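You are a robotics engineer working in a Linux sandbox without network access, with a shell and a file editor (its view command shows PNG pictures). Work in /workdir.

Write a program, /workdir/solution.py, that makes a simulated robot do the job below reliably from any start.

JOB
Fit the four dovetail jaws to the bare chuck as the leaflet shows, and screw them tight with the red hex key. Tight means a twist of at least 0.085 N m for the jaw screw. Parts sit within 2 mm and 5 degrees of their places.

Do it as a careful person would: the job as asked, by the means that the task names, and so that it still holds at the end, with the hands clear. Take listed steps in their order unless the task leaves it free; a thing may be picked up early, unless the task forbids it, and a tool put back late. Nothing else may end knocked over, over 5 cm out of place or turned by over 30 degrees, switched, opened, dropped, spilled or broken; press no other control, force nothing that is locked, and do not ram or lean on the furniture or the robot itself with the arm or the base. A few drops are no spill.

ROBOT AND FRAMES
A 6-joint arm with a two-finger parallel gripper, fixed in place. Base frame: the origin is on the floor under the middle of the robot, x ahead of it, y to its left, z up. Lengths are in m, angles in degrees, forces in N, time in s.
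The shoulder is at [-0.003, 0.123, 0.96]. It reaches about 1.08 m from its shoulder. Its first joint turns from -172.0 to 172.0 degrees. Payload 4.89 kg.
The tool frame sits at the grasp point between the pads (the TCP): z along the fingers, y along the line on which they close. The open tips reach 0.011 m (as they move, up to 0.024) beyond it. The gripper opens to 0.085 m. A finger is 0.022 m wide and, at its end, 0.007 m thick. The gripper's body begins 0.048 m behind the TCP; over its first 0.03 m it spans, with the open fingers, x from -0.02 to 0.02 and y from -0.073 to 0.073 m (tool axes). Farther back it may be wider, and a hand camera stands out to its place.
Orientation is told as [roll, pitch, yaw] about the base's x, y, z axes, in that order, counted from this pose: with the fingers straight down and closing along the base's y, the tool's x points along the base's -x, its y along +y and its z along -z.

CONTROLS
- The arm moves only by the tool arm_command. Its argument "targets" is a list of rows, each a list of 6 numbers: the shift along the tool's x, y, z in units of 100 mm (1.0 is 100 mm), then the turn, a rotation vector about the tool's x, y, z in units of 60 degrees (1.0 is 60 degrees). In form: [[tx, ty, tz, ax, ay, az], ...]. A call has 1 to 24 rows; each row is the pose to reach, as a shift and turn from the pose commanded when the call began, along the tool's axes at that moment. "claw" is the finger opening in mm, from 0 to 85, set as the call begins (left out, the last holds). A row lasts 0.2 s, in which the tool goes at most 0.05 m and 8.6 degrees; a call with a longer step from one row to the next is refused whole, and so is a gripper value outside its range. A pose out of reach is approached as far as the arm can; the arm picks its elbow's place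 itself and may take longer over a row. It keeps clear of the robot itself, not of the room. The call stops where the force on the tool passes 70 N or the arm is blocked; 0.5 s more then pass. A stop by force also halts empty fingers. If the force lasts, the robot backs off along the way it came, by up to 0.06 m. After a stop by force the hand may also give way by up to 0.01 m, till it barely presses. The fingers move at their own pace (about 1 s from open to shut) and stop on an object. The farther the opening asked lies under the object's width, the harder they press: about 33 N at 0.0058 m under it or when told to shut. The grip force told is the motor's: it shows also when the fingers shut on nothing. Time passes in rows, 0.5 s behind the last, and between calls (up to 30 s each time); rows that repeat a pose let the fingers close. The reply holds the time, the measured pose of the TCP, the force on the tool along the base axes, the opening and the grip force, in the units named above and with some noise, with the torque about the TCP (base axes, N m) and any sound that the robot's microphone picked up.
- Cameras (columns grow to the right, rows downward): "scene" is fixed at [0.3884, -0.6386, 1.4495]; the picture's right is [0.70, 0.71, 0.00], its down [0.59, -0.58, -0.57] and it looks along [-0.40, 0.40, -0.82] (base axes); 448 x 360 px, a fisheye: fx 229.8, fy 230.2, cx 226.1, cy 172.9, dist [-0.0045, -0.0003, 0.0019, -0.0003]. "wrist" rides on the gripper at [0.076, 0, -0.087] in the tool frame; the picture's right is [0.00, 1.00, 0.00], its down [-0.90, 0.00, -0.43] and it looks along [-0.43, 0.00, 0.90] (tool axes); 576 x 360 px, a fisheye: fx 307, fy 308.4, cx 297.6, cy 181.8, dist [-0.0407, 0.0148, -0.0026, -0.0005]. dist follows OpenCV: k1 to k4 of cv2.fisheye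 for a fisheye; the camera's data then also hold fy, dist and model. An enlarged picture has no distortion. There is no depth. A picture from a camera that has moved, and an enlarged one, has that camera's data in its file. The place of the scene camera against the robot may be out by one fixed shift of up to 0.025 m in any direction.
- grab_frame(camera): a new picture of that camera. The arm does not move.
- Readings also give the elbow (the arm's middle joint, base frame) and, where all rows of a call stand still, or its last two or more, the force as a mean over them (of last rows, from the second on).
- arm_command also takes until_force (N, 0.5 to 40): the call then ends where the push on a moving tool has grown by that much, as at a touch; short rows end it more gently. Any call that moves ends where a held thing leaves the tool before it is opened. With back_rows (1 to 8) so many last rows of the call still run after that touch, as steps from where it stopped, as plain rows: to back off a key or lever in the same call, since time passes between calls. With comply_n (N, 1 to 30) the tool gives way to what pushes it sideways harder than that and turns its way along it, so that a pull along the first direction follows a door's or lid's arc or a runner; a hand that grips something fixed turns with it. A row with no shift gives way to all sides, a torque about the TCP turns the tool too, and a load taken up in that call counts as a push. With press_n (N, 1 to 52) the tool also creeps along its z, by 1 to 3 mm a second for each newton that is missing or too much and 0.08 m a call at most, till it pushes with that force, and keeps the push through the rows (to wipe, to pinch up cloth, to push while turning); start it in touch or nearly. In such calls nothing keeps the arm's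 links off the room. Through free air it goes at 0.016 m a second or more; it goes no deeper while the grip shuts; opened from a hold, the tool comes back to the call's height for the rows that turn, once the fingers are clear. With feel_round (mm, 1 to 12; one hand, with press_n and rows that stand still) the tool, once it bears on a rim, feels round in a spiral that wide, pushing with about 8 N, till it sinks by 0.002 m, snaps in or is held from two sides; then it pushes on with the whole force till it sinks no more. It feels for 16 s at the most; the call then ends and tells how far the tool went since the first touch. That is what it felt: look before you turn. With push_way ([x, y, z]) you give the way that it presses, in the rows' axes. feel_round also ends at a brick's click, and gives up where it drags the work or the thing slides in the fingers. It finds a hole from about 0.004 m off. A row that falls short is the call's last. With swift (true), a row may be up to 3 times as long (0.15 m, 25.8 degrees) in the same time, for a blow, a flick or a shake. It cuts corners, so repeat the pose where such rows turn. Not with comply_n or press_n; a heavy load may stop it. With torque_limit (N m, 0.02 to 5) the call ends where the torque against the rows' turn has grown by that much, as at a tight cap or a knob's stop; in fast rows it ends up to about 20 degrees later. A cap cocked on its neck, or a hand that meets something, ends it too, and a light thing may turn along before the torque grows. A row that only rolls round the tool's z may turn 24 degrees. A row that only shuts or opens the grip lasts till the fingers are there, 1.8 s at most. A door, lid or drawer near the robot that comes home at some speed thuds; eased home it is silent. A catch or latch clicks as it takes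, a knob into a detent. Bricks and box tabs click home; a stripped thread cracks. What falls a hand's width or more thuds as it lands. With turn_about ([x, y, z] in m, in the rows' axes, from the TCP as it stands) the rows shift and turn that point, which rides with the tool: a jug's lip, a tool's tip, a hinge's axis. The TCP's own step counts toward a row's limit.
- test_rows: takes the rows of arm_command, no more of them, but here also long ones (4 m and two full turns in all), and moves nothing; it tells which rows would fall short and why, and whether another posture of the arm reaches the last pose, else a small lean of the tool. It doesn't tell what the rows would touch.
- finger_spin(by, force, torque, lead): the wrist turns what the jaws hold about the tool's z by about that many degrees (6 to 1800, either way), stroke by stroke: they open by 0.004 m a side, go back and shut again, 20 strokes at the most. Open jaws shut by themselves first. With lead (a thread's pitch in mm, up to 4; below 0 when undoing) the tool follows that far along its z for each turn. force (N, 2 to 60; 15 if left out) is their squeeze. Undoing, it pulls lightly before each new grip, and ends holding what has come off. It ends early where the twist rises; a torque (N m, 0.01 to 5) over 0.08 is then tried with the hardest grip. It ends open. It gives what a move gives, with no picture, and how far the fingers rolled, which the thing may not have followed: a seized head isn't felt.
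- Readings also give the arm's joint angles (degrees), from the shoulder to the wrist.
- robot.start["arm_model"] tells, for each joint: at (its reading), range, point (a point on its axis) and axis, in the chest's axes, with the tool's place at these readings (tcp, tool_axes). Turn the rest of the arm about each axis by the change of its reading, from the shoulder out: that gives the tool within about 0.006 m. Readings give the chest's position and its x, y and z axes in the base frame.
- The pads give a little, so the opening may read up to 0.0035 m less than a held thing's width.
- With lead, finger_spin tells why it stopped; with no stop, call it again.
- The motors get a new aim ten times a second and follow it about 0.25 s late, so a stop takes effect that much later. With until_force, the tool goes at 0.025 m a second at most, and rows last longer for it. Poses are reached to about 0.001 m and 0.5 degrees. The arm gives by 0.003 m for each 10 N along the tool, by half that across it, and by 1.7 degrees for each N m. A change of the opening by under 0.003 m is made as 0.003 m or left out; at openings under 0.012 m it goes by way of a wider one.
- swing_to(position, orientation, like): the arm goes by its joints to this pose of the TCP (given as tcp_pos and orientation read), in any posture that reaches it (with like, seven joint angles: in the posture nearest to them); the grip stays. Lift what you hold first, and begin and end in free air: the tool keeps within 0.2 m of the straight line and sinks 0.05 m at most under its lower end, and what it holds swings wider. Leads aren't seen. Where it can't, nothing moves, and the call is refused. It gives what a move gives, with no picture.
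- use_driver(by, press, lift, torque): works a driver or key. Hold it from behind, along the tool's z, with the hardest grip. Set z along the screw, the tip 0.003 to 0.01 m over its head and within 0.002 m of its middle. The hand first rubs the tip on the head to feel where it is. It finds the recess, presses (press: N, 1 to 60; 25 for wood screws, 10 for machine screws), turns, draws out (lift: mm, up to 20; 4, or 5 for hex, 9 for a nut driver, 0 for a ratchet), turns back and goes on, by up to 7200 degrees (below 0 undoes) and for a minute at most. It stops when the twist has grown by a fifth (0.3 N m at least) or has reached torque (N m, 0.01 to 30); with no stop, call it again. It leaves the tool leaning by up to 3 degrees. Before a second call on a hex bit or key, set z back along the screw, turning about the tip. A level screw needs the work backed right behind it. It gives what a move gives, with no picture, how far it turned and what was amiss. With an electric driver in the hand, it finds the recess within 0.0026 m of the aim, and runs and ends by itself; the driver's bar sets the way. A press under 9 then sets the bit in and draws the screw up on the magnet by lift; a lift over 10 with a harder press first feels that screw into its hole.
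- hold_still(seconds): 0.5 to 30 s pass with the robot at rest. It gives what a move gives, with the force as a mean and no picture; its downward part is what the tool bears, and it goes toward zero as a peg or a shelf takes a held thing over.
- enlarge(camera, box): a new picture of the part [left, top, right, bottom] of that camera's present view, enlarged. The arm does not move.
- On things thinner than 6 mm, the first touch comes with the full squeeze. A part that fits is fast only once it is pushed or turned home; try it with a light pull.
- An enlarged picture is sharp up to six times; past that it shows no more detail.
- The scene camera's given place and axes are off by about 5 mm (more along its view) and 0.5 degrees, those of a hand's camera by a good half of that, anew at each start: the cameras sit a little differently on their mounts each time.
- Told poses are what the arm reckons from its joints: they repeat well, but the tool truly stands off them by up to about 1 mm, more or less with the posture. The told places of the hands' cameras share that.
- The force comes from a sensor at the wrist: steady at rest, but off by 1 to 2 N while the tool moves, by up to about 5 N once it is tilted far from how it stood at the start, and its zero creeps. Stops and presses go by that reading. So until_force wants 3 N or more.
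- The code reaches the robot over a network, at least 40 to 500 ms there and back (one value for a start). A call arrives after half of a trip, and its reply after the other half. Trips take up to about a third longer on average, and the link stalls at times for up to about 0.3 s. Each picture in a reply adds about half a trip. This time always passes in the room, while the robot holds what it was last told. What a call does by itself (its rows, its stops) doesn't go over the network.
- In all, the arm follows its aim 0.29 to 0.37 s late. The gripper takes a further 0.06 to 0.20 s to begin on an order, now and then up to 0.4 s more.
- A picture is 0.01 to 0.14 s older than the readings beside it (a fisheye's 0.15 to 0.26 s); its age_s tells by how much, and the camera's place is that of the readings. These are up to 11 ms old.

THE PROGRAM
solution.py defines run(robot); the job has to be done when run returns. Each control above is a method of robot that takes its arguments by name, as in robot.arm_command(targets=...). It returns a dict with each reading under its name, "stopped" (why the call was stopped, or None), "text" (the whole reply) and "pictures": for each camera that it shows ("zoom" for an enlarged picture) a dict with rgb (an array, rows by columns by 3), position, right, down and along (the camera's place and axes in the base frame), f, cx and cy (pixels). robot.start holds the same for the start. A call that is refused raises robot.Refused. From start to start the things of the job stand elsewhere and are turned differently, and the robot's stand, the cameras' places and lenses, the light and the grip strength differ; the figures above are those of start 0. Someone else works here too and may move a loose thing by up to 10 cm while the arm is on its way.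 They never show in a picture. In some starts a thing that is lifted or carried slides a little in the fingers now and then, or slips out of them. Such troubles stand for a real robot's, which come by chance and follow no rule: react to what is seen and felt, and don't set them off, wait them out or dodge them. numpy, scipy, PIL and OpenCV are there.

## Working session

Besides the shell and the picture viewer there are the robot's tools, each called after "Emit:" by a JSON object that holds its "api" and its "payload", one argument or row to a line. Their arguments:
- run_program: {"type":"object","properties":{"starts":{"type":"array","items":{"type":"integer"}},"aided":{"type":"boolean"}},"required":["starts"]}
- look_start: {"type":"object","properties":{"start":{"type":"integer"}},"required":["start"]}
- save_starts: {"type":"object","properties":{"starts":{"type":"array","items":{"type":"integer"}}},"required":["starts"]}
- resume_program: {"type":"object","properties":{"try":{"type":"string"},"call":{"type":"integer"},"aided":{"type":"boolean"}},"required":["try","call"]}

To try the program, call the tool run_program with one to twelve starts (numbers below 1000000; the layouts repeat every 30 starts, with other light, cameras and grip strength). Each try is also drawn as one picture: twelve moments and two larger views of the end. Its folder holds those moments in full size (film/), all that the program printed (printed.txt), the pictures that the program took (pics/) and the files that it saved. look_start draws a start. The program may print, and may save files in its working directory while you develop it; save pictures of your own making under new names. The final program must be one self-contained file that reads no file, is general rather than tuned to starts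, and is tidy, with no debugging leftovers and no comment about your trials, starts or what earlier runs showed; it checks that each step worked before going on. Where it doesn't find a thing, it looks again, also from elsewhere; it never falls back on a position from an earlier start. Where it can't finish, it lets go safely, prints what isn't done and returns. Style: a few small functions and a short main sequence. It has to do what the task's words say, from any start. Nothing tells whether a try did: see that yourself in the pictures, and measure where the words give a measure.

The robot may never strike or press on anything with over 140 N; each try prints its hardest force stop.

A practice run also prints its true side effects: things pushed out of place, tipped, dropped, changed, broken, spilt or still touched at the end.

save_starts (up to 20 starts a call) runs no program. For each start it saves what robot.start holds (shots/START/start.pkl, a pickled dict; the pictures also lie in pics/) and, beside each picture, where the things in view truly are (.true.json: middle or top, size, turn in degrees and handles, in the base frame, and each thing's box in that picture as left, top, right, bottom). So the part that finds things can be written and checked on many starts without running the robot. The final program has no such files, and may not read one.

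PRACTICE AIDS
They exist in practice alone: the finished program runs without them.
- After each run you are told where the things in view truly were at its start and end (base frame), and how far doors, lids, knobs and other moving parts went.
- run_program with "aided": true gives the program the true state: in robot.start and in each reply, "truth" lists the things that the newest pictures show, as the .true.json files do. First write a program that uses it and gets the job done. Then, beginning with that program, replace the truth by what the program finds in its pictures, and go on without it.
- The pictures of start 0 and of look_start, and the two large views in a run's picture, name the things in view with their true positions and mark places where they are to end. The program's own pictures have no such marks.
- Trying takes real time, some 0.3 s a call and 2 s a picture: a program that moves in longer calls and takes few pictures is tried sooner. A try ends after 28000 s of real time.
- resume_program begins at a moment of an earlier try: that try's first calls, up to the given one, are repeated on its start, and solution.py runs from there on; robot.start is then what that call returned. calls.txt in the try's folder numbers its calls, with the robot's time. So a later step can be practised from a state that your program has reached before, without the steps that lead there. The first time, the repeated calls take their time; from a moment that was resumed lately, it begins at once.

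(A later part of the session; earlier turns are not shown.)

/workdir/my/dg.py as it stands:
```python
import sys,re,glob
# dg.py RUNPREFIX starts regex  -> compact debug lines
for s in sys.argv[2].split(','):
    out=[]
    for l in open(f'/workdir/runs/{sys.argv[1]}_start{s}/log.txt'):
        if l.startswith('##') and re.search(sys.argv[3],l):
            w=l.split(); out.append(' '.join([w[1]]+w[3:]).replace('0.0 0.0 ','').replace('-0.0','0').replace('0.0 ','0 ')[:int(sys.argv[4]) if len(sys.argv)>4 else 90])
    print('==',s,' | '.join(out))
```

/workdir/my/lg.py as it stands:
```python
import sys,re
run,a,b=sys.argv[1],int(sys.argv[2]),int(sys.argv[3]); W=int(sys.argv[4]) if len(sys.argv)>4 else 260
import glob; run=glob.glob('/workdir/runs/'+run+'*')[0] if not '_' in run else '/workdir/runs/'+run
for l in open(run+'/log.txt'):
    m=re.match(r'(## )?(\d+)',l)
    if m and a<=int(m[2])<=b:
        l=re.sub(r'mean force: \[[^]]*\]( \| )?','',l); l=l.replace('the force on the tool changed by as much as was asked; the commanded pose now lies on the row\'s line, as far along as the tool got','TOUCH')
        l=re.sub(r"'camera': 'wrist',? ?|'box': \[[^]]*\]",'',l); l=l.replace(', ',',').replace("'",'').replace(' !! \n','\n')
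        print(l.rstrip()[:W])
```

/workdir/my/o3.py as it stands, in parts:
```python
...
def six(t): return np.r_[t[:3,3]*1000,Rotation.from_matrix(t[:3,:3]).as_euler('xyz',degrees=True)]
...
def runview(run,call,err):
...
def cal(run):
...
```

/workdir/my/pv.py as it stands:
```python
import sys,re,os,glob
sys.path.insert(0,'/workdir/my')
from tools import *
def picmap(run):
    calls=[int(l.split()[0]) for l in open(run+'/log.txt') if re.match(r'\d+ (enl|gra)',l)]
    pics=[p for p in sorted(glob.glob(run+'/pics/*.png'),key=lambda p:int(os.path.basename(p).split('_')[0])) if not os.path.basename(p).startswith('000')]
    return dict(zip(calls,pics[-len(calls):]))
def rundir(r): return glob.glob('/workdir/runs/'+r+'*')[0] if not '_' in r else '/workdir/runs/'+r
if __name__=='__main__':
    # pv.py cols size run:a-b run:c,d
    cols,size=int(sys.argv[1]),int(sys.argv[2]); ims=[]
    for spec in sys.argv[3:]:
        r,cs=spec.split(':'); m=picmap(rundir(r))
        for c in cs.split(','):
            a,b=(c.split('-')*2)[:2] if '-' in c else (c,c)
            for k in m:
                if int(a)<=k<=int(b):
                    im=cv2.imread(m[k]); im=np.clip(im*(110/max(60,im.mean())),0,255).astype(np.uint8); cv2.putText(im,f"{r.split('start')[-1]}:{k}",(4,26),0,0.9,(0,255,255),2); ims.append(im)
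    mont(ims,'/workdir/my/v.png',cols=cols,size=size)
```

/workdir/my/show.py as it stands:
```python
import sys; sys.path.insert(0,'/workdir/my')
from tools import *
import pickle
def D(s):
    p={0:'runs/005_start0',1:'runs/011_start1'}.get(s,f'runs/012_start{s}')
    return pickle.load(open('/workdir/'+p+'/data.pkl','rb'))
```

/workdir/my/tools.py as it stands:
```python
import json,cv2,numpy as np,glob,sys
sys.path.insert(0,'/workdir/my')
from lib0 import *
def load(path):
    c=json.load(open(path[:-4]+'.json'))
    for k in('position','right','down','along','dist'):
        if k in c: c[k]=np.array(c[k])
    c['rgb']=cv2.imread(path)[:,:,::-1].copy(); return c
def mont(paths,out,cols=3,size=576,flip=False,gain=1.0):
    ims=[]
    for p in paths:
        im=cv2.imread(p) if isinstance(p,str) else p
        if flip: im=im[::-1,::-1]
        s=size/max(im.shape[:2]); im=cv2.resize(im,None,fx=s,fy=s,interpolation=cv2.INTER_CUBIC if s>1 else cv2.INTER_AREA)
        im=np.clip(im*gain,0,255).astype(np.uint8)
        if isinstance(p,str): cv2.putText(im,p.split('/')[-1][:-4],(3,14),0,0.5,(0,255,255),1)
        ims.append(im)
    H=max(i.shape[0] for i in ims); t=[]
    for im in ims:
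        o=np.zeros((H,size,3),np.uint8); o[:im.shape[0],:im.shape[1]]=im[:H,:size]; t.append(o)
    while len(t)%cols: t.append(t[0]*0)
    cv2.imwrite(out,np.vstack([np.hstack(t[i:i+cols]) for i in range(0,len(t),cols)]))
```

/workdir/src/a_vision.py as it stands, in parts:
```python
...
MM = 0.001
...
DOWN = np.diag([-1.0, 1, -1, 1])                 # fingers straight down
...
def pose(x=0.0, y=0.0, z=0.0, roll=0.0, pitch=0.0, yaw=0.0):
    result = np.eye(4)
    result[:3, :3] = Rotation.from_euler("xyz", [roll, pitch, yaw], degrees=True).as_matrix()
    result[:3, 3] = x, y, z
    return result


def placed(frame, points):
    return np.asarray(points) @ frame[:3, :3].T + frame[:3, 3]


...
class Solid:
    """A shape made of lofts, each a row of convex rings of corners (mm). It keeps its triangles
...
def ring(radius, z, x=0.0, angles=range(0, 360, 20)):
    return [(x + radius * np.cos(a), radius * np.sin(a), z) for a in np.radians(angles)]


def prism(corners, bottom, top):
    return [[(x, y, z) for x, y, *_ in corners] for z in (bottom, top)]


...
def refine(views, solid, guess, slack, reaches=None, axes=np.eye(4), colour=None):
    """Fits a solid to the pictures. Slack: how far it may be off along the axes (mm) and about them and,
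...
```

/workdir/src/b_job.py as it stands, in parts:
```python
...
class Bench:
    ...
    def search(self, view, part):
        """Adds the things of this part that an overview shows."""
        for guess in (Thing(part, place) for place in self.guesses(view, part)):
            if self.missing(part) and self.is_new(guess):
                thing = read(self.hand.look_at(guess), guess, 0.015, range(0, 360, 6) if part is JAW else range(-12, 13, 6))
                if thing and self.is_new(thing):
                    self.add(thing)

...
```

Emit:
{"api": "run_program", "payload": {
  "starts": [3,7],
  "aided": true
}}

```text
start 3: the program ran to its end; ended at 1915 s after 749 calls; force stops 0; side effects: none; picture: runs/018_start3/film.png
truly, at the start (base frame, m): dovetail jaw middle [0.685, -0.046, 0.753], turned 101.0 degrees; dovetail jaw middle [0.658, 0.232, 0.753], turned -116.0 degrees; dovetail jaw middle [0.992, 0.078, 0.753], turned 14.0 degrees; dovetail jaw middle [0.815, 0.234, 0.753], turned -141.0 degrees; purpleheart ring box middle [0.67, -0.285, 0.76], turned -90.0 degrees; miniature volcano bowl middle [0.67, -0.2, 0.751], turned -70.0 degrees; cherry egg cup middle [0.755, -0.2, 0.76], turned -90.0 degrees; walnut napkin ring middle [0.755, -0.285, 0.756], turned -90.0 degrees; postal carton left bottom flap middle [0.695, -0.42, 0.748], turned to 0.0 degrees (shut 90.0, open 0.0); postal carton front bottom flap middle [0.691, -0.45, 0.742], turned to 0.0 degrees (shut 90.0, open 0.0); address label middle [0.9, -0.25, 0.815], turned -90.0 degrees; postal carton left wall middle [0.78, -0.42, 0.748], turned to 2.0 degrees (shut 90.0, open 0.0)
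truly, at the end (base frame, m): dovetail jaw middle [0.83, 0.107, 0.829], turned 90.0 degrees; dovetail jaw middle [0.83, 0.042, 0.829], turned -90.0 degrees; dovetail jaw middle [0.797, 0.075, 0.829], turned -179.0 degrees; dovetail jaw middle [0.862, 0.075, 0.829], turned 0.0 degrees; jaw screw middle [0.791, 0.075, 0.823], turned 159.0 degrees; jaw screw middle [0.869, 0.075, 0.823], turned 145.0 degrees; screw rack middle [0.89, -0.045, 0.758], turned -78.0 degrees; red hex key middle [0.988, -0.024, 0.797], turned -80.0 degrees
truly, parts that move: postal carton left bottom flap turns from 90 (shut) to 0 (open) degrees: 0 at the start, 0 to 0 on the way, 0 at the end; postal carton front bottom flap turns from 90 (shut) to 0 (open) degrees: 0 at the start, 0 to 0 on the way, 0 at the end; postal carton left wall turns from 90 (shut) to 0 (open) degrees: 2 at the start, 2 to 2 on the way, 2 at the end; postal carton left top flap turns from 90 (shut) to 0 (open) degrees: 0 at the start, 0 to 0 on the way, 0 at the end; postal carton front top flap turns from 90 (shut) to 0 (open) degrees: 0 at the start, 0 to 0 on the way, 0 at the end
Trying again: the key does not sit straight in the fingers.

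start 7: the program ran to its end; ended at 657 s after 449 calls; force stops 0; side effects: none; picture: runs/018_start7/film.png
truly, at the start (base frame, m): dovetail jaw middle [0.436, 0.554, 0.753], turned -94.0 degrees; dovetail jaw middle [0.592, 0.773, 0.753], turned 15.0 degrees; dovetail jaw middle [0.31, 0.602, 0.753], turned 57.0 degrees; dovetail jaw middle [0.48, 0.904, 0.753], turned -124.0 degrees; miniature volcano bowl middle [0.58, 0.368, 0.751], turned -25.0 degrees
truly, at the end (base frame, m): dovetail jaw middle [0.522, 0.652, 0.829], turned -44.0 degrees; dovetail jaw middle [0.475, 0.652, 0.829], turned -135.0 degrees; dovetail jaw middle [0.476, 0.698, 0.829], turned 134.0 degrees; screw rack middle [0.572, 0.515, 0.758], turned -40.0 degrees; miniature volcano bowl middle [0.58, 0.368, 0.751], turned -25.0 degrees; cherry egg cup middle [0.64, 0.428, 0.76], turned -45.0 degrees; red hex key middle [0.636, 0.592, 0.797], turned -40.0 degrees; purpleheart ring box middle [0.64, 0.308, 0.76], turned -45.0 degrees; walnut napkin ring middle [0.7, 0.368, 0.756], turned -45.0 degrees; address label middle [0.778, 0.495, 0.815], turned -45.0 degrees; label feeder middle [0.796, 0.514, 0.777], turned -45.0 degrees; postal carton left bottom flap middle [0.753, 0.23, 0.748], turned to 0.0 degrees (shut 90.0, open 0.0); postal carton left wall middle [0.813, 0.29, 0.748], turned to 2.0 degrees (shut 90.0, open 0.0); postal carton front bottom flap middle [0.772, 0.206, 0.742], turned to 0.0 degrees (shut 90.0, open 0.0); postal carton middle [0.834, 0.269, 0.742], turned -45.0 degrees; postal carton left top flap middle [0.873, 0.35, 0.748], turned to 0.0 degrees (shut 90.0, open 0.0)
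truly, parts that move: postal carton left bottom flap turns from 90 (shut) to 0 (open) degrees: 0 at the start, 0 to 0 on the way, 0 at the end; postal carton left wall turns from 90 (shut) to 0 (open) degrees: 2 at the start, 2 to 2 on the way, 2 at the end; postal carton front bottom flap turns from 90 (shut) to 0 (open) degrees: 0 at the start, 0 to 0 on the way, 0 at the end; postal carton left top flap turns from 90 (shut) to 0 (open) degrees: 0 at the start, 0 to 0 on the way, 0 at the end
Trying again: the screw is not where it was.
Trying again: the screw is not where it was.
Trying again: the screw is not where it was.
Trying again: the screw is not where it was.
Trying again: the screw is not where it was.
Trying again: the screw is not where it was.
Trying again: the screw is not where it was.
Trying again: the screw is not where it was.
Trying again: the fingers did not close on the screw.
Traceback (most recent call last):
  File "solution.py", line 898, in run
    _run(_Spy(robot))
    ~~~~^^^^^^^^^^^^^
  File "solution.py", line 835, in run
    persist(bench, seat, check, action)
    ~~~~~~~^^^^^^^^^^^^^^^^^^^^^^^^^^^^
  File "solution.py", line 826, in persist
    raise Mishap("it failed again and again")
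<run_path>.Mishap: it failed again and again
```

```bash
cd /workdir; python3 my/dg.py 018 7 'read screw|read key|MISHAP|STATE|plan screw' 110 | cut -c1-5200
```

```text
== 7 20 STATE fit_jawright | 26 read key 0.898 0.721 <636.6 591.1 850 140.2> | 63 STATE fit_jawleft | 95 STATE fit_jawfar | 147 STATE fit_jawnear | 197 STATE set_screwright | 203 read key 0.897 0.734 <636.7 591.0 850 140.3> | 204 read screw 0.779 0.887 <514.3 443.5 783.0 -129.7> | 205 read screw 0.801 0.855 <543.8 478.8 783.0 -129.7> | 206 read screw 0.800 0.885 <573.2 514.1 783.0 -129.7> | 207 read screw 0.803 0.871 <602.7 549.3 783.0 -129.7> | 207 plan screw 0.050 <602.7 549.3 783.0 -129.7> <5.0 0 19.0 180> 20 | 211 read screw 0.802 0.850 <602.4 549.5 783.0 -129.7> | 235 STATE set_screwleft | 238 plan screw 0.052 <573.2 514.1 783.0 -129.7> <5.0 0 19.0 18180.0> 20 | 242 read screw 0.804 0.825 <573.1 514.2 783.0 50.3> | 267 STATE set_screwfar | 269 plan screw 0.056 <543.8 478.8 783.0 -129.7> <5.0 0 19.0 18180.0> 20 | 273 read screw 0.797 0.860 <543.9 478.8 783.0 50.3> | 297 STATE set_screwnear | 299 plan screw 0.061 <514.3 443.5 783.0 -129.7> <5.0 0 19.0 180> 20 | 303 read screw 0.805 0.800 <513.9 443.5 783.0 -129.7> | 331 read key 0.899 0.740 <636.6 591.0 850 140.3> | 332 read screw 0.724 0.694 <512.7 447.6 783.0 -129.7> | 332 plan screw 0.059 <512.7 447.6 783.0 -129.7> <5.0 0 19.0 180> 20 | 336 read screw 0.644 0.456 <512.6 443.9 783.0 -129.7> | 336 MISHAP the screw is not where it was | 344 read key 0.901 0.740 <636.3 590.9 850 140.3> | 345 read screw 0.721 0.661 <512.5 447.6 783.0 -129.7> | 345 plan screw 0.059 <512.5 447.6 783.0 -129.7> <5.0 0 19.0 180> 20 | 349 read screw 0.639 0.544 <512.5 443.9 783.0 -129.7> | 349 MISHAP the screw is not where it was | 357 read key 0.902 0.718 <636.4 590.9 850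 140.3> | 358 read screw 0.724 0.645 <512.7 447.6 783.0 -129.7> | 358 plan screw 0.059 <512.7 447.6 783.0 -129.7> <5.0 0 19.0 180> 20 | 362 read screw 0.644 0.526 <512.8 444.0 783.0 -129.7> | 362 MISHAP the screw is not where it was | 370 read key 0.900 0.724 <636.4 591.0 850 140.3> | 371 read screw 0.724 0.677 <512.7 447.4 783.0 -129.7> | 371 plan screw 0.059 <512.7 447.4 783.0 -129.7> <5.0 0 19.0 180> 20 | 375 read screw 0.642 0.509 <512.7 443.9 783.0 -129.7> | 375 MISHAP the screw is not where it was | 383 read key 0.896 0.731 <636.6 591.2 850 140.3> | 384 read screw 0.725 0.661 <512.6 447.8 783.0 -129.7> | 384 plan screw 0.059 <512.6 447.8 783.0 -129.7> <5.0 0 19.0 180> 20 | 388 read screw 0.645 0.439 <512.4 443.8 783.0 -129.7> | 388 MISHAP the screw is not where it was | 396 read key 0.903 0.715 <636.4 590.8 850 140.3> | 397 read screw 0.722 0.645 <512.5 447.4 783.0 -129.7> | 397 plan screw 0.059 <512.5 447.4 783.0 -129.7> <5.0 0 19.0 180> 20 | 401 read screw 0.642 0.509 <512.4 444.0 783.0 -129.7> | 401 MISHAP the screw is not where it was | 409 read key 0.901 0.731 <636.4 590.9 850 140.3> | 410 read screw 0.726 0.726 <512.6 447.6 783.0 -129.7> | 410 plan screw 0.059 <512.6 447.6 783.0 -129.7> <5.0 0 19.0 180> 20 | 414 read screw 0.642 0.491 <513.0 444.1 783.0 -129.7> | 414 MISHAP the screw is not where it was | 422 read key 0.895 0.723 <636.2 591.2 850 140.3> | 423 read screw 0.721 0.645 <512.5 447.7 783.0 -129.7> | 423 plan screw 0.059 <512.5 447.7 783.0 -129.7> <5.0 0 19.0 180> 20 | 427 read screw 0.639 0.456 <512.6 444.0 783.0 -129.7> | 427 MISHAP the screw is not where it was | 435 read key 0.893 0.691 <636.7 591.1 850 140.3> | 436 read screw 0.727 0.694 <512.8 447.7 783.0 -129.7> | 436 plan screw 0.059 <512.8 447.7 783.0 -129.7> <5.0 0 19.0 180> 20 | 440 read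 screw 0.642 0.561 <512.3 443.7 783.0 -129.7> | 448 MISHAP the fingers did not close on the screw
```

```bash
cd /workdir && python3 my/dg.py 018 3 'measure key|tip|head|down|MISHAP|STATE|plan key|key hole|touch key|felt|stuck' 130 | cut -c1-9000; grep -E "^[0-9]+ use" runs/018_start3/log.txt | sed 's/.*!!//' | tr '\n' ';'
```

```text
== 3 21 STATE fit_jawright | 60 felt (0.083 0.160 0.057) | 65 STATE fit_jawleft | 92 felt (0.206 015 -0.268) | 97 STATE fit_jawfar | 123 felt (067 -0.293 -0.375) | 128 STATE fit_jawnear | 173 felt (0.233 090 -1.384) | 177 STATE set_screwright | 216 felt (0.063 -0.552 -0.456) | 220 STATE set_screwleft | 247 felt (-0.349 -0.431 0.570) | 252 STATE set_screwfar | 278 felt (023 0.018 -1.176) | 282 STATE set_screwnear | 308 felt (0.492 -0.333 -1.356) | 312 STATE turn_screwright | 312 plan key inf <990.7 -30.8 850 101.4> <-12.0 18180.0> 30 | 324 plan key inf <966.4 -35.0 850 102.0> <-12.0 18180.0> 30 | 336 plan key 0.621 <941.9 -39.4 850 102.4> <-12.0 180> 30 | 348 measure key (0.890 0.890 0.710 0.930 0.920 0.700 0.920 0.470 0.640) <-1.1 0.1 2.4 0.4 -0.3 0.0> | 352 measure key (0.920 0.860 0.680 0.930 0.900 0.690 0.850 0.560 0.680) <-1.0 -0.1 2.1 0.3 -0.4 0.0> | 352 tip (-1.633 -0.638 96.113) | 359 head (-0.349 -0.216 -1.822) | 364 measure key (0.940 0.910 0.810 0.940 0.900 0.720 0.880 0.510 0.740) <-1.1 -0.1 2.0 -0.1 0.1 0.0> | 364 tip (-0.880 0.006 96.009) | 371 head (0.726 0.208 -3.208) | 377 measure key (0.900 0.940 0.720 0.920 0.910 0.690 0.930 0.550 0.630) <-1.3 -0.3 1.0 0.1 0 0.0> | 377 tip (-1.383 -0.470 95.014) | 384 head (-0.611 -0.458 -5.210) | 389 down 0.818 <0 0 -0.3 0> | 389 STATE turn_screwleft | 391 measure key (0.940 0.830 0.800 0.920 0.900 0.770 0.930 0.580 0.730) <-0.8 -0.1 1.6 -0.2 0.5 0.0> | 391 tip (0.079 0.174 95.573) | 398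 head (-0.215 -0.626 -2.171) | 403 measure key (0.940 0.940 0.750 0.930 0.930 0.720 0.910 0.450 0.650) <-1.0 -0.1 1.4 0 0.6 0.0> | 403 tip (019 017 95.434) | 410 head (037 080 -3.430) | 416 measure key (0.940 0.940 0.750 0.940 0.920 0.720 0.940 0.480 0.650) <-1.0 -0.2 1.2 -0.1 0.3 0.0> | 416 tip (-0.414 0.017 95.155) | 423 head (0.073 0.405 -4.655) | 429 measure key (0.920 0.930 0.750 0.930 0.550 0.730 0.910 0.400 0.710) <-1.1 -0.1 0.4 -0.1 0.7 0.0> | 429 tip (0.102 0.055 94.370) | 436 head (013 0.260 -6.364) | 441 down 0.855 <-0.1 0 1.2 0> | 441 STATE turn_screwfar | 443 measure key (0.930 0.940 0.750 0.920 0.920 0.740 0.930 0.430 0.720) <-1.1 -0.1 0.4 0 0.8 0.0> | 443 tip (0.268 043 94.354) | 450 head (0.530 074 -2.756) | 456 measure key (0.920 0.940 0.740 0.920 0.710 0.740 0.940 0.350 0.750) <-1.3 -0.1 -0.8 0.1 1.7 0.0> | 456 tip (1.489 -0.259 93.172) | 463 head (0.636 0.416 -5.477) | 469 measure key (0.960 0.970 0.840 0.930 0.720 0.780 0.950 0.640 0.780) <-1.0 0 -1.9 0 2.6 0.0> | 469 tip (3.181 064 91.984) | 473 key hole 0.885 <0.3 0.8 0 0> | 475 measure key (0.970 0.970 0.810 0.910 0.920 0.760 0.910 0.460 0.700) <-1.1 0 -1.9 0 2.6 0.0> | 482 touch key (0.174 -0.101 -2.267) | 483 felt (0.272 080 -2.272) | 485 plan key 0.480 <941.1 -39.2 850 102.4> <-12.0 180> 30 | 499 measure key (0.920 0.870 0.900 0.920 0.900 0.940 0.900 0.380 0.930) <2.2 0.1 3.3 -0.1> | 503 measure key (0.940 0.940 0.740 0.920 0.900 0.760 0.880 0.410 0.750) <0.1 -0.1 1.8 0 3.2 -0.1> | 503 tip (5.290 -0.112 95.691) | 507 key hole 0.886 <0.3 -0.2 0 0> | 509 measure key (0.940 0.940 0.790 0.920 0.920 0.750 0.910 0.560 0.720) <-0.2 0 2.6 0.1 3.4 -0.1> | 516 touch key (0.011 0.229 -2.886) | 517 felt (0.032 0.131 -2.887) | 519 plan key 0.491 <941.2 -38.9 850 102.4> <-12.0 180> 30 | 533 measure key (0.920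 0.860 0.920 0.920 0.860 0.920 0.920 0.430 0.920) <-0.3 0 2.7 0.2 3.3 -0.1> | 537 measure key (0.920 0.910 0.760 0.930 0.920 0.760 0.930 0.710 0.740) <-0.3 -0.1 2.7 0.2 3.3 -0.1> | 537 tip (5.071 -0.353 96.584) | 541 key hole 0.885 <0.8 0.2 0 0> | 543 measure key (0.900 0.900 0.790 0.920 0.930 0.720 0.920 0.430 0.670) <-0.7 0 3.3 0.2 3.4 -0.1> | 550 touch key (1.467 -0.294 23.140) | 551 felt (1.185 1.526 -3.286) | 553 MISHAP the key does not sit straight in the fingers | 571 plan key 0.248 <938.7 -38.4 850 101.6> <-12.0 180> 30 | 583 measure key (0.910 0.850 0.680 0.960 0.910 0.750 0.890 0.510 0.710) <-0.2 0.1 1.6 -0.7 0.6 -0.1> | 587 measure key (0.960 0.810 0.790 0.920 0.920 0.700 0.940 0.430 0.670) <-0.2 -0.1 1.3 -0.7 0.5 -0.1> | 587 tip (0.665 1.060 95.300) | 594 head (050 -0.293 -4.100) | 600 measure key (0.940 0.940 0.760 0.920 0.940 0.700 0.930 0.460 0.670) <-0.3 0 1.1 -0.2 1.2 -0.1> | 600 tip (1.658 0.274 95.121) | 607 head (0.003 0.151 -4.718) | 612 down 0.589 <0 0.3 1.1 0> | 612 STATE turn_screwnear | 614 measure key (0.930 0.940 0.940 0.920 0.930 0.720 0.840 0.470 0.740) <-0.1 -0.1 1.9 0.2 2.1 -0.1> | 614 tip (3.362 -0.327 95.810) | 618 key hole 0.888 <0.5 -1.1 0 0.0> | 620 measure key (0.910 0.920 0.790 0.910 0.920 0.700 0.920 0.390 0.650) <-0.5 0 3.0 0.3 2.3 -0.1> | 627 touch key (0.393 0.014 -2.809) | 628 felt (0.393 0.014 -2.809) | 630 plan key 0.312 <939.7 -37.8 850 101.6> <-12.0 180> 30 | 644 measure key (0.880 0.830 0.680 0.900 0.840 0.660 0.920 0.430 0.660) <-0.6 0 2.7 0.6 -0.6 -0.2> | 648 measure key (0.800 0.790 0.670 0.860 0.840 0.720 0.880 0.750 0.670) <-1.5 -0.2 5.0 0.4 -0.5 -0.2> | 648 tip (-2.328 -0.791 99.013) | 655 head (-0.282 -0.506 -4.511) | 661 measure key (0.910 0.870 0.700 0.860 0.850 0.710 0.790 0.690 0.700) <-0.8 -0.1 3.1 0 -0.1 -0.2>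 | 661 tip (-0.983 -0.133 97.080) | 668 head (0.581 0.835 -2.982) | 674 measure key (0.910 0.770 0.730 0.870 0.860 0.740 0.840 0.410 0.660) <-0.6 -0.2 1.9 0.3 0.8 -0.2> | 674 tip (0.777 -0.676 95.938) | 681 head (-0.623 0.614 -2.238) | 687 measure key (0.900 0.950 0.740 0.930 0.930 0.740 0.880 0.520 0.740) <-0.5 0 1.5 0.1 1.6 -0.2> | 687 tip (2.129 -0.128 95.437) | 694 head (0.721 0.390 -2.840) | 700 measure key (0.870 0.880 0.710 0.930 0.920 0.690 0.900 0.440 0.690) <-0.9 -0.2 1.6 0 1.3 -0.2> | 700 tip (1.107 -0.151 95.607) | 707 head (0.554 -0.197 -5.492) | 712 down 0.815 <0 0 1.0 0> | 716 key hole 0.889 <0.5 0.2 0 0.0> | 718 measure key (0.920 0.940 0.770 0.910 0.940 0.700 0.850 0.330 0.680) <-1.1 0 0.8 -0.1 2.2 -0.2> | 725 touch key (-0.679 0.024 -2.959) | 726 felt (-0.674 074 -3.360)
 turned: 101.0; turned: 756.0; turned: 428.0 | stopped: the twist has grown; turned: 251.0; turned: 252.0; turned: 252.0; turned: 18.0 | stopped: the twist has grown; turned: 855.0; turned: 71.0; mean force: [1.0, -0.68, 4.09] | turned: 0.0 | stopped: the bit has found no recess; turned: 588.0 | stopped: the twist has grown; mean force: [1.01, -0.4, 4.08] | turned: 0.0 | stopped: the bit has found no recess; mean force: [1.19, -0.59, 3.64] | turned: 0.0 | stopped: the bit has found no recess; mean force: [0.74, -0.52, 3.55] | turned: 0.0 | stopped: the bit has found no recess; turned: 796.0; turned: 471.0 | stopped: the twist has grown;
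```

```bash
cd /workdir && python3 my/lg.py 018_start7 299 332 230 | cut -c1-330; python3 my/pv.py 6 260 018_start7:303-336
```

```text
299 enl {} jaw [0.522,0.652,0.829] y-44.0 t0 z[0.815,0.842]; jaw [0.475,0.652,0.829] y-135.0 t0 z[0.815,0.842]; jaw [0.476,0.698,0.829] y134.0 t0 z[0.815,0.842]; jaw [0.522,0.699,0.829] y45.0 t0 z[0.815,0.842]; screw [0.514,0.444,
## 299 t473 inspect near 0.930 <0.2 -0.0 0.0 0.0 0.0 0.0> 0.161
## 299 t473 plan screw 0.061 <514.3 443.5 783.0 0.0 0.0 -129.7> <5.0 0.0 19.0 180.0 0.0 -0.0> 20
300 arm {claw: 35,n: 1} t474.8 p[0.4687,0.6431,0.914] o[0.0,0.1,44.9] F[0.2,0.3,0.6] T[-0.03,0.05,-0.02] w0.0356 g0.0 j6 2.5
301 arm {n: 7} t477.0 p[0.5108,0.4396,0.9048] o[-0.1,-0.4,50.0] F[0.5,0.4,-0.1] T[-0.06,0.08,-0.02] w0.0356 g0.0 j6 -18.0
302 arm {n: 2} t478.2 p[0.5105,0.4401,0.8915] o[-0.1,0.2,50.5] F[0.4,0.2,0.3] T[-0.03,0.06,0.0] w0.0356 g0.1 j6 -18.4
303 enl {} jaw [0.522,0.652,0.829] y-44.0 t0 z[0.815,0.842]; jaw [0.475,0.652,0.829] y-135.0 t0 z[0.815,0.842]; jaw [0.476,0.698,0.829] y134.0 t0 z[0.815,0.842]; jaw [0.522,0.699,0.829] y45.0 t0 z[0.815,0.842]; screw [0.514,0.444,
## 303 t478 read screw 0.805 0.800 <513.9 443.5 783.0 0.0 0.0 -129.7>
304 arm {claw: 20,n: 3} t479.9 p[0.5105,0.4395,0.8327] o[-0.1,0.2,50.5] F[0.0,-0.3,0.3] T[0.06,0.0,-0.02] w0.0196 g0.0 j6 -18.5
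305 arm {n: 2} t481.2 p[0.5109,0.4403,0.8318] o[-0.1,0.2,50.5] F[0.4,-0.2,0.5] T[0.04,0.05,-0.01] w0.0196 g0.0 j6 -18.4
306 arm {n: 2} t482.4 p[0.5109,0.4393,0.8316] o[-0.1,0.2,50.5] F[-0.1,0.1,0.1] T[-0.02,0.0,-0.02] w0.0196 g0.1 j6 -18.5
307 arm {n: 2} t483.6 p[0.5106,0.4397,0.8325] o[-0.1,0.2,50.5] F[0.8,0.1,-0.6] T[-0.01,0.12,-0.01] w0.0196 g0.1 j6 -18.4
308 arm {until_force: 8,n: 3} t485.8 p[0.5108,0.4398,0.8017] o[-0.1,0.2,50.5] F[-0.6,-0.1,1.1] T[0.02,-0.08,-0.01] w0.0196 g0.0 j6 -18.4
309 arm {claw: 0,n: 1} t487.4 p[0.5108,0.4397,0.8017] o[0.4,0.1,50.5] F[-0.1,0.4,0.5] T[-0.03,-0.01,0.0] w0.0095 g39.8 j6 -18.7
310 arm {n: 5} t489.2 p[0.511,0.4396,0.8615] o[0.4,0.2,50.5] F[0.4,0.4,-0.9] T[-0.06,0.06,-0.03] w0.0095 g39.8 j6 -18.7
311 enl {} jaw [0.522,0.652,0.829] y-44.0 t0 z[0.815,0.842]; jaw [0.475,0.652,0.829] y-135.0 t0 z[0.815,0.842]; jaw [0.476,0.698,0.829] y134.0 t0 z[0.815,0.842]; jaw [0.522,0.699,0.829] y45.0 t0 z[0.815,0.842]; screw [0.513,0.444,
## 311 t489 measure screw (0.850 0.820 0.740 0.820 0.730 0.530 0.210 0.280 0.230) <-0.3 0.1 -0.2 0.4 -0.7 0.2>
312 arm {n: 3} t491.2 p[0.5111,0.4398,0.9056] o[0.4,0.1,50.5] F[0.4,0.3,-0.8] T[-0.03,0.07,-0.02] w0.0095 g40.2 j6 -18.7
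313 arm {n: 7} t493.4 p[0.4674,0.6437,0.9042] o[0.2,0.5,45.0] F[0.5,-0.4,-0.6] T[0.08,0.07,-0.01] w0.0095 g40.0 j6 2.5
314 arm {n: 2} t494.6 p[0.4681,0.643,0.8937] o[0.2,0.5,45.0] F[-0.2,-0.3,0.2] T[0.04,-0.03,0.0] w0.0095 g39.8 j6 2.4
315 enl {} jaw [0.522,0.652,0.829] y-44.0 t0 z[0.815,0.842]; jaw [0.475,0.652,0.829] y-135.0 t0 z[0.815,0.842]; jaw [0.476,0.698,0.829] y134.0 t0 z[0.815,0.842]; jaw [0.522,0.699,0.829] y45.0 t0 z[0.815,0.842]; screw [0.471,0.647,
## 315 t495 measure screw (0.610 0.640 0.450 0.650 0.620 0.420 0.240 0.670 0.300) <-0.4 0.0 7.2 0.4 -7.2 0.2>
316 arm {n: 2} t496.3 p[0.4689,0.6434,0.8948] o[0.9,7.5,45.6] F[0.3,-0.1,-0.3] T[0.01,0.04,-0.01] w0.0095 g39.8 j6 1.6
317 arm {until_force: 4,n: 3} t498.2 p[0.4688,0.6437,0.8736] o[0.9,7.5,45.5] F[0.7,0.4,0.4] T[-0.06,0.06,0.0] w0.0095 g39.7 j6 1.6
318 arm {n: 2} t499.4 p[0.4679,0.6443,0.8737] o[0.4,7.5,45.0] F[0.2,-0.3,0.0] T[0.04,0.0,0.0] w0.0095 g40.4 j6 2.3
319 arm {n: 2} t500.6 p[0.4686,0.6437,0.8736] o[0.4,7.5,45.0] F[0.1,-0.2,0.3] T[0.02,-0.01,-0.01] w0.0095 g39.7 j6 2.3
320 arm {n: 2} t501.9 p[0.4686,0.6437,0.8736] o[0.4,7.5,45.0] F[0.2,-0.4,0.3] T[0.05,-0.01,-0.01] w0.0095 g40.2 j6 2.3
321 arm {n: 2} t503.3 p[0.4678,0.6443,0.8735] o[0.4,7.5,45.0] F[0.3,0.2,0.0] T[-0.05,0.03,-0.01] w0.0095 g39.8 j6 2.3
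322 arm {until_force: 4,n: 2} t504.9 p[0.4692,0.6445,0.8631] o[0.4,7.5,45.0] F[0.7,0.3,0.9] T[0.0,0.05,0.0] w0.0095 g39.8 j6 2.3 !! stopped in row 2: TOUCH
## 322 t505 touch screw (0.718 0.128 1.034)
323 arm {press_n: 5,n: 4} t506.6 p[0.4692,0.6445,0.8631] o[0.4,7.5,45.0] F[-0.2,-0.6,4.9] T[0.01,0.04,0.0] w0.0095 g39.7 j6 2.3
## 323 t507 felt (0.718 0.128 1.034)
324 arm {claw: 17,n: 1} t508.4 p[0.4692,0.6445,0.8631] o[0.4,7.5,45.0] F[0.4,-0.2,0.2] T[0.03,0.04,0.0] w0.0171 g0.1 j6 2.3
325 arm {n: 4} t510.0 p[0.4735,0.6488,0.9107] o[0.4,7.5,45.0] F[0.1,0.3,-0.6] T[-0.05,0.01,0.0] w0.0171 g0.0 j6 2.3
326 arm {claw: 50,n: 2} t511.3 p[0.468,0.6437,0.9134] o[0.1,-0.1,45.0] F[0.7,0.1,-0.1] T[0.0,0.1,-0.03] w0.0501 g0.0 j6 2.5
327 enl {} jaw [0.522,0.652,0.829] y-44.0 t0 z[0.815,0.842]; jaw [0.475,0.652,0.829] y-135.0 t0 z[0.815,0.842]; jaw [0.476,0.698,0.829] y134.0 t0 z[0.815,0.842]; jaw [0.522,0.699,0.829] y45.0 t0 z[0.815,0.842]; screw [0.473,0.646,
## 327 t511 inspect near 0.889 <0.2 0.1 0.0 0.0 0.0 0.2> 0.339
328 arm {n: 6} t513.7 p[0.4785,0.6956,1.1004] o[0.1,-0.1,45.0] F[0.5,0.3,-0.5] T[-0.03,0.07,-0.03] w0.0501 g0.0 j6 4.5
329 arm {claw: 85,n: 1} t515.3 p[0.4786,0.6956,1.1004] o[0.1,-0.1,45.0] F[0.3,0.1,-0.9] T[-0.02,0.06,-0.02] w0.0851 g0.0 j6 4.5
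330 gra {} jaw [0.522,0.652,0.829] y-44.0 t0 z[0.815,0.842]; jaw [0.475,0.652,0.829] y-135.0 t0 z[0.815,0.842]; jaw [0.476,0.698,0.829] y134.0 t0 z[0.815,0.842]; jaw [0.522,0.699,0.829] y45.0 t0 z[0.815,0.842]; screw [0.473,0.646,
331 enl {} jaw [0.522,0.652,0.829] y-44.0 t0 z[0.815,0.842]; jaw [0.475,0.652,0.829] y-135.0 t0 z[0.815,0.842]; jaw [0.476,0.698,0.829] y134.0 t0 z[0.815,0.842]; jaw [0.522,0.699,0.829] y45.0 t0 z[0.815,0.842]; screw [0.473,0.646,
## 331 t515 read key 0.899 0.740 <636.6 591.0 850.0 0.0 0.0 140.3>
332 enl {} jaw [0.522,0.652,0.829] y-44.0 t0 z[0.815,0.842]; jaw [0.475,0.652,0.829] y-135.0 t0 z[0.815,0.842]; jaw [0.476,0.698,0.829] y134.0 t0 z[0.815,0.842]; jaw [0.522,0.699,0.829] y45.0 t0 z[0.815,0.842]; screw [0.473,0.646,
## 332 t515 read screw 0.724 0.694 <512.7 447.6 783.0 0.0 0.0 -129.7>
## 332 t515 plan screw 0.059 <512.7 447.6 783.0 0.0 0.0 -129.7> <5.0 0.0 19.0 180.0 0.0 -0.0> 20
```

View /workdir/my/v.png

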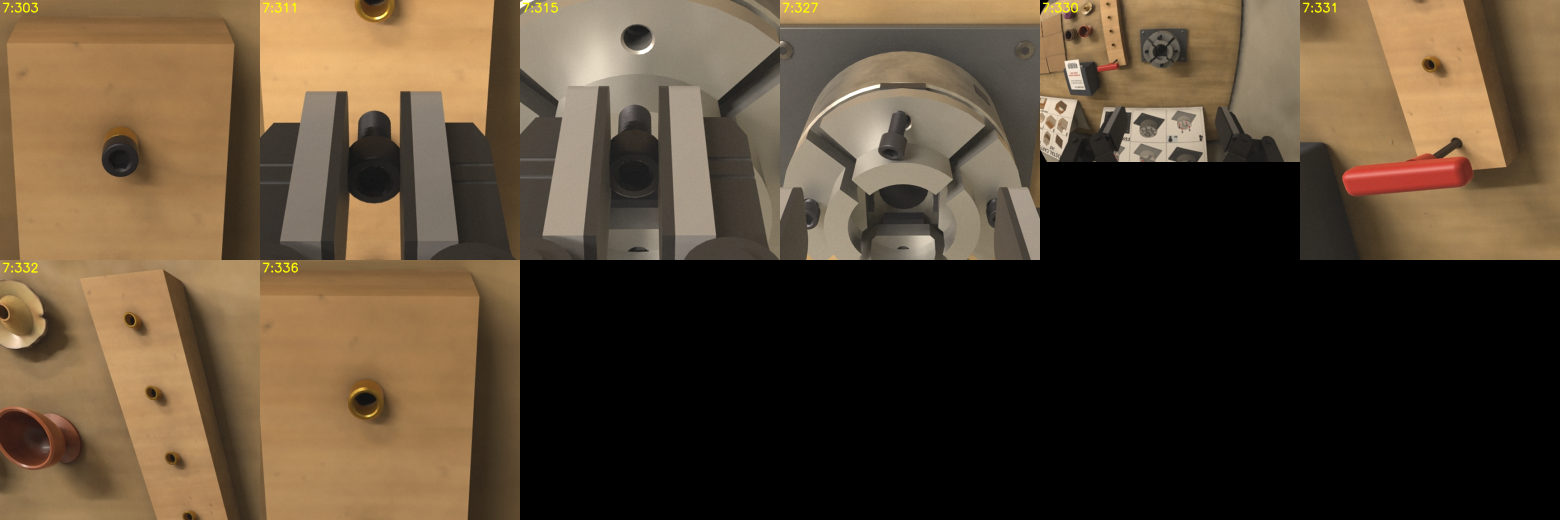

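```bash
cd /workdir/my && cat > t17.py <<'E'
from o3 import *
R='018_start3'; ch,err=cal(R)
L={int(l.split()[0]):l for l in open('/workdir/runs/'+R+'/log.txt') if l[0].isdigit()}
def tr(c,name): return [(np.array(eval(a)),float(y),float(t)) for a,y,t in re.findall(name+r' (\[.*?\]) y([-\d.]+) t([\d.]+)',L[c])]
M=[l for l in open('/workdir/runs/'+R+'/log.txt') if 'measure key' in l]
for l in M:
    c=int(l.split()[1]); v=runview(R,c,err); k=tr(c,'key')
    m=pose(*(np.array(re.findall('<(.*?)>',l)[0].split(),float)*[MM,MM,MM,1,1,1]))@inv(pose(z=-.012)@DOWN)
    if k: print(c,'true',(placed(inv(v.tool),k[0][0])*1000).round(1),k[0][2],'meas',(placed(m,(0,0,-.053))*1000).round(1),round(six(m@DOWN)[4],1), 'tool y',round(six(v.tool@DOWN)[5]))
for c in sorted(L):
    if 'use' in L[c][:8]:
        n=next(k for k in sorted(L) if k>c and 'enl' in L[k][:8]); 
        print(c,re.search(r'turned: [\d.]+',L[c])[0],[(round(p[2]*1000),int(y)) for p,y,t in sorted(tr(n,'screw'),key=lambda a:tuple(a[0][:2].round(2)))])
E
python3 t17.py
```

```text
348 true [-1.7 -0.1 41.3] 0.0 meas [-1.3 -0.2 43.4] -0.3 tool y -78
352 true [-0.8 -0.9 41.9] 0.0 meas [-1.3 -0.3 43.1] -0.4 tool y 0
364 true [-0.  -1.2 40.9] 0.0 meas [-1. -0. 43.] 0.1 tool y 0
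377 true [-1.  -1.3 39.8] 1.0 meas [-1.3 -0.4 42. ] 0.0 tool y 0
391 true [ 0.3 -1.1 40.8] 1.0 meas [-0.4  0.  42.6] 0.5 tool y 1
403 true [ 0.1 -1.5 40.1] 1.0 meas [-0.6 -0.1 42.4] 0.6 tool y 1
416 true [-0.4 -1.2 39.8] 1.0 meas [-0.8 -0.1 42.2] 0.3 tool y 0
429 true [ 0.5 -1.  38.9] 1.0 meas [-0.6 -0.  41.4] 0.7 tool y 0
443 true [ 0.6 -1.7 38.8] 1.0 meas [-0.5 -0.1 41.4] 0.8 tool y 0
456 true [ 1.  -1.2 37.8] 2.0 meas [-0.1 -0.2 40.2] 1.7 tool y 0
469 true [ 1.5 -1.4 37.3] 3.0 meas [ 0.9  0.  39.1] 2.6 tool y 0
475 true [ 0.6 -0.2 37. ] 0.0 meas [ 0.8  0.  39.1] 2.6 tool y -78
499 true [ 2.  -0.4 40.6] 4.0 meas [ 2.4 -0.1 43.1] 3.3 tool y -78
503 true [ 2.7 -1.3 41.1] 4.0 meas [ 2.4 -0.1 42.7] 3.2 tool y 0
509 true [ 1.9  0.1 40.9] 1.0 meas [ 2.2 -0.1 43.5] 3.4 tool y -77
533 true [ 1.9  0.  41.3] 4.0 meas [ 2.1 -0.1 43.6] 3.3 tool y -78
537 true [ 3.  -1.5 42. ] 4.0 meas [ 2.1 -0.2 43.6] 3.3 tool y 0
543 true [ 2.2  0.3 41.2] 1.0 meas [ 1.7 -0.1 44.2] 3.4 tool y -78
583 true [-0.1  0.5 40.6] 1.0 meas [ 0.2  0.6 42.6] 0.6 tool y -78
587 true [ 1.1 -0.5 40.2] 1.0 meas [ 0.2  0.4 42.3] 0.5 tool y 0
600 true [ 1.  -0.9 40.6] 2.0 meas [ 0.6  0.1 42.1] 1.2 tool y 0
614 true [ 2.2 -0.8 41.7] 3.0 meas [ 1.4 -0.2 42.9] 2.1 tool y 0
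620 true [ 0.9 -0.5 41.9] 0.0 meas [ 1.1 -0.2 44. ] 2.3 tool y -79
644 true [-1.  -0.3 41.4] 0.0 meas [-1.  -0.4 43.7] -0.6 tool y -79
648 true [-0.2 -0.9 42. ] 1.0 meas [-1.9 -0.5 46. ] -0.5 tool y 0
661 true [ 0.5 -1.3 40.9] 0.0 meas [-0.9 -0.1 44.1] -0.1 tool y 0
674 true [ 0.2 -0.9 40.3] 1.0 meas [-0.  -0.4 42.9] 0.8 tool y 0
687 true [ 0.7 -1.2 40.8] 2.0 meas [ 0.6 -0.1 42.5] 1.6 tool y 0
700 true [ 1.1 -1.5 40.2] 2.0 meas [ 0.  -0.2 42.6] 1.3 tool y 0
718 true [ 0.9 -0.4 38.8] 1.0 meas [ 0.5  0.1 41.8] 2.2 tool y -79
361 turned: 101.0 [(827, -180), (827, 153), (827, -90), (827, 164)]
373 turned: 756.0 [(827, -180), (824, 4), (827, -90), (827, 164)]
386 turned: 428.0 [(827, -180), (823, -112), (827, -90), (827, 164)]
400 turned: 251.0 [(827, -180), (823, -112), (826, -168), (827, 164)]
412 turned: 252.0 [(827, -180), (823, -112), (824, 79), (827, 164)]
425 turned: 252.0 [(827, -180), (823, -112), (823, -82), (827, 164)]
438 turned: 18.0 [(827, -180), (823, -112), (823, -106), (827, 164)]
452 turned: 855.0 [(827, -180), (823, -112), (823, -106), (825, 38)]
465 turned: 71.0 [(827, -180), (823, -112), (823, -106), (825, 19)]
596 turned: 0.0 [(827, -180), (823, -112), (823, -106), (825, 7)]
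609 turned: 588.0 [(827, -180), (823, -112), (823, -106), (823, 145)]
657 turned: 0.0 [(827, -176), (823, -112), (823, -106), (823, 145)]
670 turned: 0.0 [(827, -179), (823, -112), (823, -106), (823, 145)]
683 turned: 0.0 [(827, 169), (823, -112), (823, -106), (823, 145)]
696 turned: 796.0 [(824, 4), (823, -112), (823, -106), (823, 145)]
709 turned: 471.0 [(823, 159), (823, -112), (823, -106), (823, 145)]
```

```bash
cd /workdir/my && cat > t18.py <<'E'
from o3 import *
from multiprocessing import Pool
R='018_start3'; ch,err=cal(R)
L={int(l.split()[0]):l for l in open('/workdir/runs/'+R+'/log.txt') if l[0].isdigit()}
def tr(c,name): return [(np.array(eval(a)),float(y),float(t)) for a,y,t in re.findall(name+r' (\[.*?\]) y([-\d.]+) t([\d.]+)',L[c])]
C=[int(l.split()[1]) for l in open('/workdir/runs/'+R+'/log.txt') if 'measure key' in l]
V={c:runview(R,c,err) for c in C}
def shape(hl,r,w):
    corners = np.array(ring(1, 0, 0, [q + a for q in range(0, 360, 90) for a in (1, 30, 60, 89)]))[:, :2]
    h=[[(side * (hl-r + r * np.sin(b)), y, z - 8) for y, z in (w-r) * np.sign(corners) + r * np.cos(b) * corners] for side in (-1, 1) for b in np.radians((0, 30, 60, 85)[::side])]
    return Solid(h, [ring(5.1, -38), ring(8, -16)], prism(ring(2.8, 0, 0, range(30, 390, 60)), -106, -38))
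def go(a):
    hl,r,w,sx=a; S=shape(hl,r,w); out=[]; held=None
    for c in C:
        v=V[c]
        if c in (348,499,533,583,644): held=inv(pose(z=-.012)@DOWN)@pose(z=-.012)@pose(pitch=3.3*(c in(499,533))*-1)@pose(z=.012)
        f=refine([v],S,v.tool@held,(sx,.5,3,.5,4,0),axes=v.tool@pose(z=0)); held=inv(v.tool)@f.pose
        t=placed(inv(v.tool),tr(c,'key')[0][0]-(-.0003,-.0011,0))
        out.append([*(placed(held,(0,0,-.053))-t)*1000,f.share])
    out=np.array(out); return a,out.mean(0),out.std(0)
if __name__=='__main__':
    with Pool(2) as P:
        for r in P.map(go,[(35.6,4.1,8,3),(35.6,4.1,8,.3),(36,4.1,8,3),(36,4.1,8,.3),(35.6,4.1,7.85,3),(35.6,4.1,7.85,.3),(36,4,7.85,3),(35.2,4.1,7.85,3),(35.6,3.5,7.85,3),(35.6,4.6,8,3)]): print(*r)
E
export OMP_NUM_THREADS=1 OPENBLAS_NUM_THREADS=1; python3 t18.py; python3 pv.py 5 300 018_start3:340-352,499,503,648
```

```text
(35.6, 4.1, 8, 3) [-0.59 -0.09  2.13  0.93] [0.56 0.36 0.45 0.03]
(35.6, 4.1, 8, 0.3) [-1.42 -0.12  2.12  0.88] [1.96 0.37 1.   0.07]
(36, 4.1, 8, 3) [-0.82 -0.09  2.17  0.93] [0.58 0.36 0.47 0.02]
(36, 4.1, 8, 0.3) [-1.43 -0.11  2.11  0.88] [1.98 0.38 0.88 0.07]
(35.6, 4.1, 7.85, 3) [ 0.06 -0.05  0.73  0.93] [0.62 0.36 0.47 0.02]
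(35.6, 4.1, 7.85, 0.3) [-1.22 -0.11  1.08  0.88] [2.04 0.37 0.88 0.07]
(36, 4, 7.85, 3) [-0.23 -0.05  0.86  0.93] [0.65 0.36 0.44 0.02]
(35.2, 4.1, 7.85, 3) [ 0.27 -0.05  0.69  0.93] [0.62 0.36 0.47 0.03]
(35.6, 3.5, 7.85, 3) [-0.4  -0.06  1.36  0.92] [0.61 0.36 0.46 0.02]
(35.6, 4.6, 8, 3) [-0.21 -0.08  1.59  0.94] [0.58 0.36 0.44 0.03]
```

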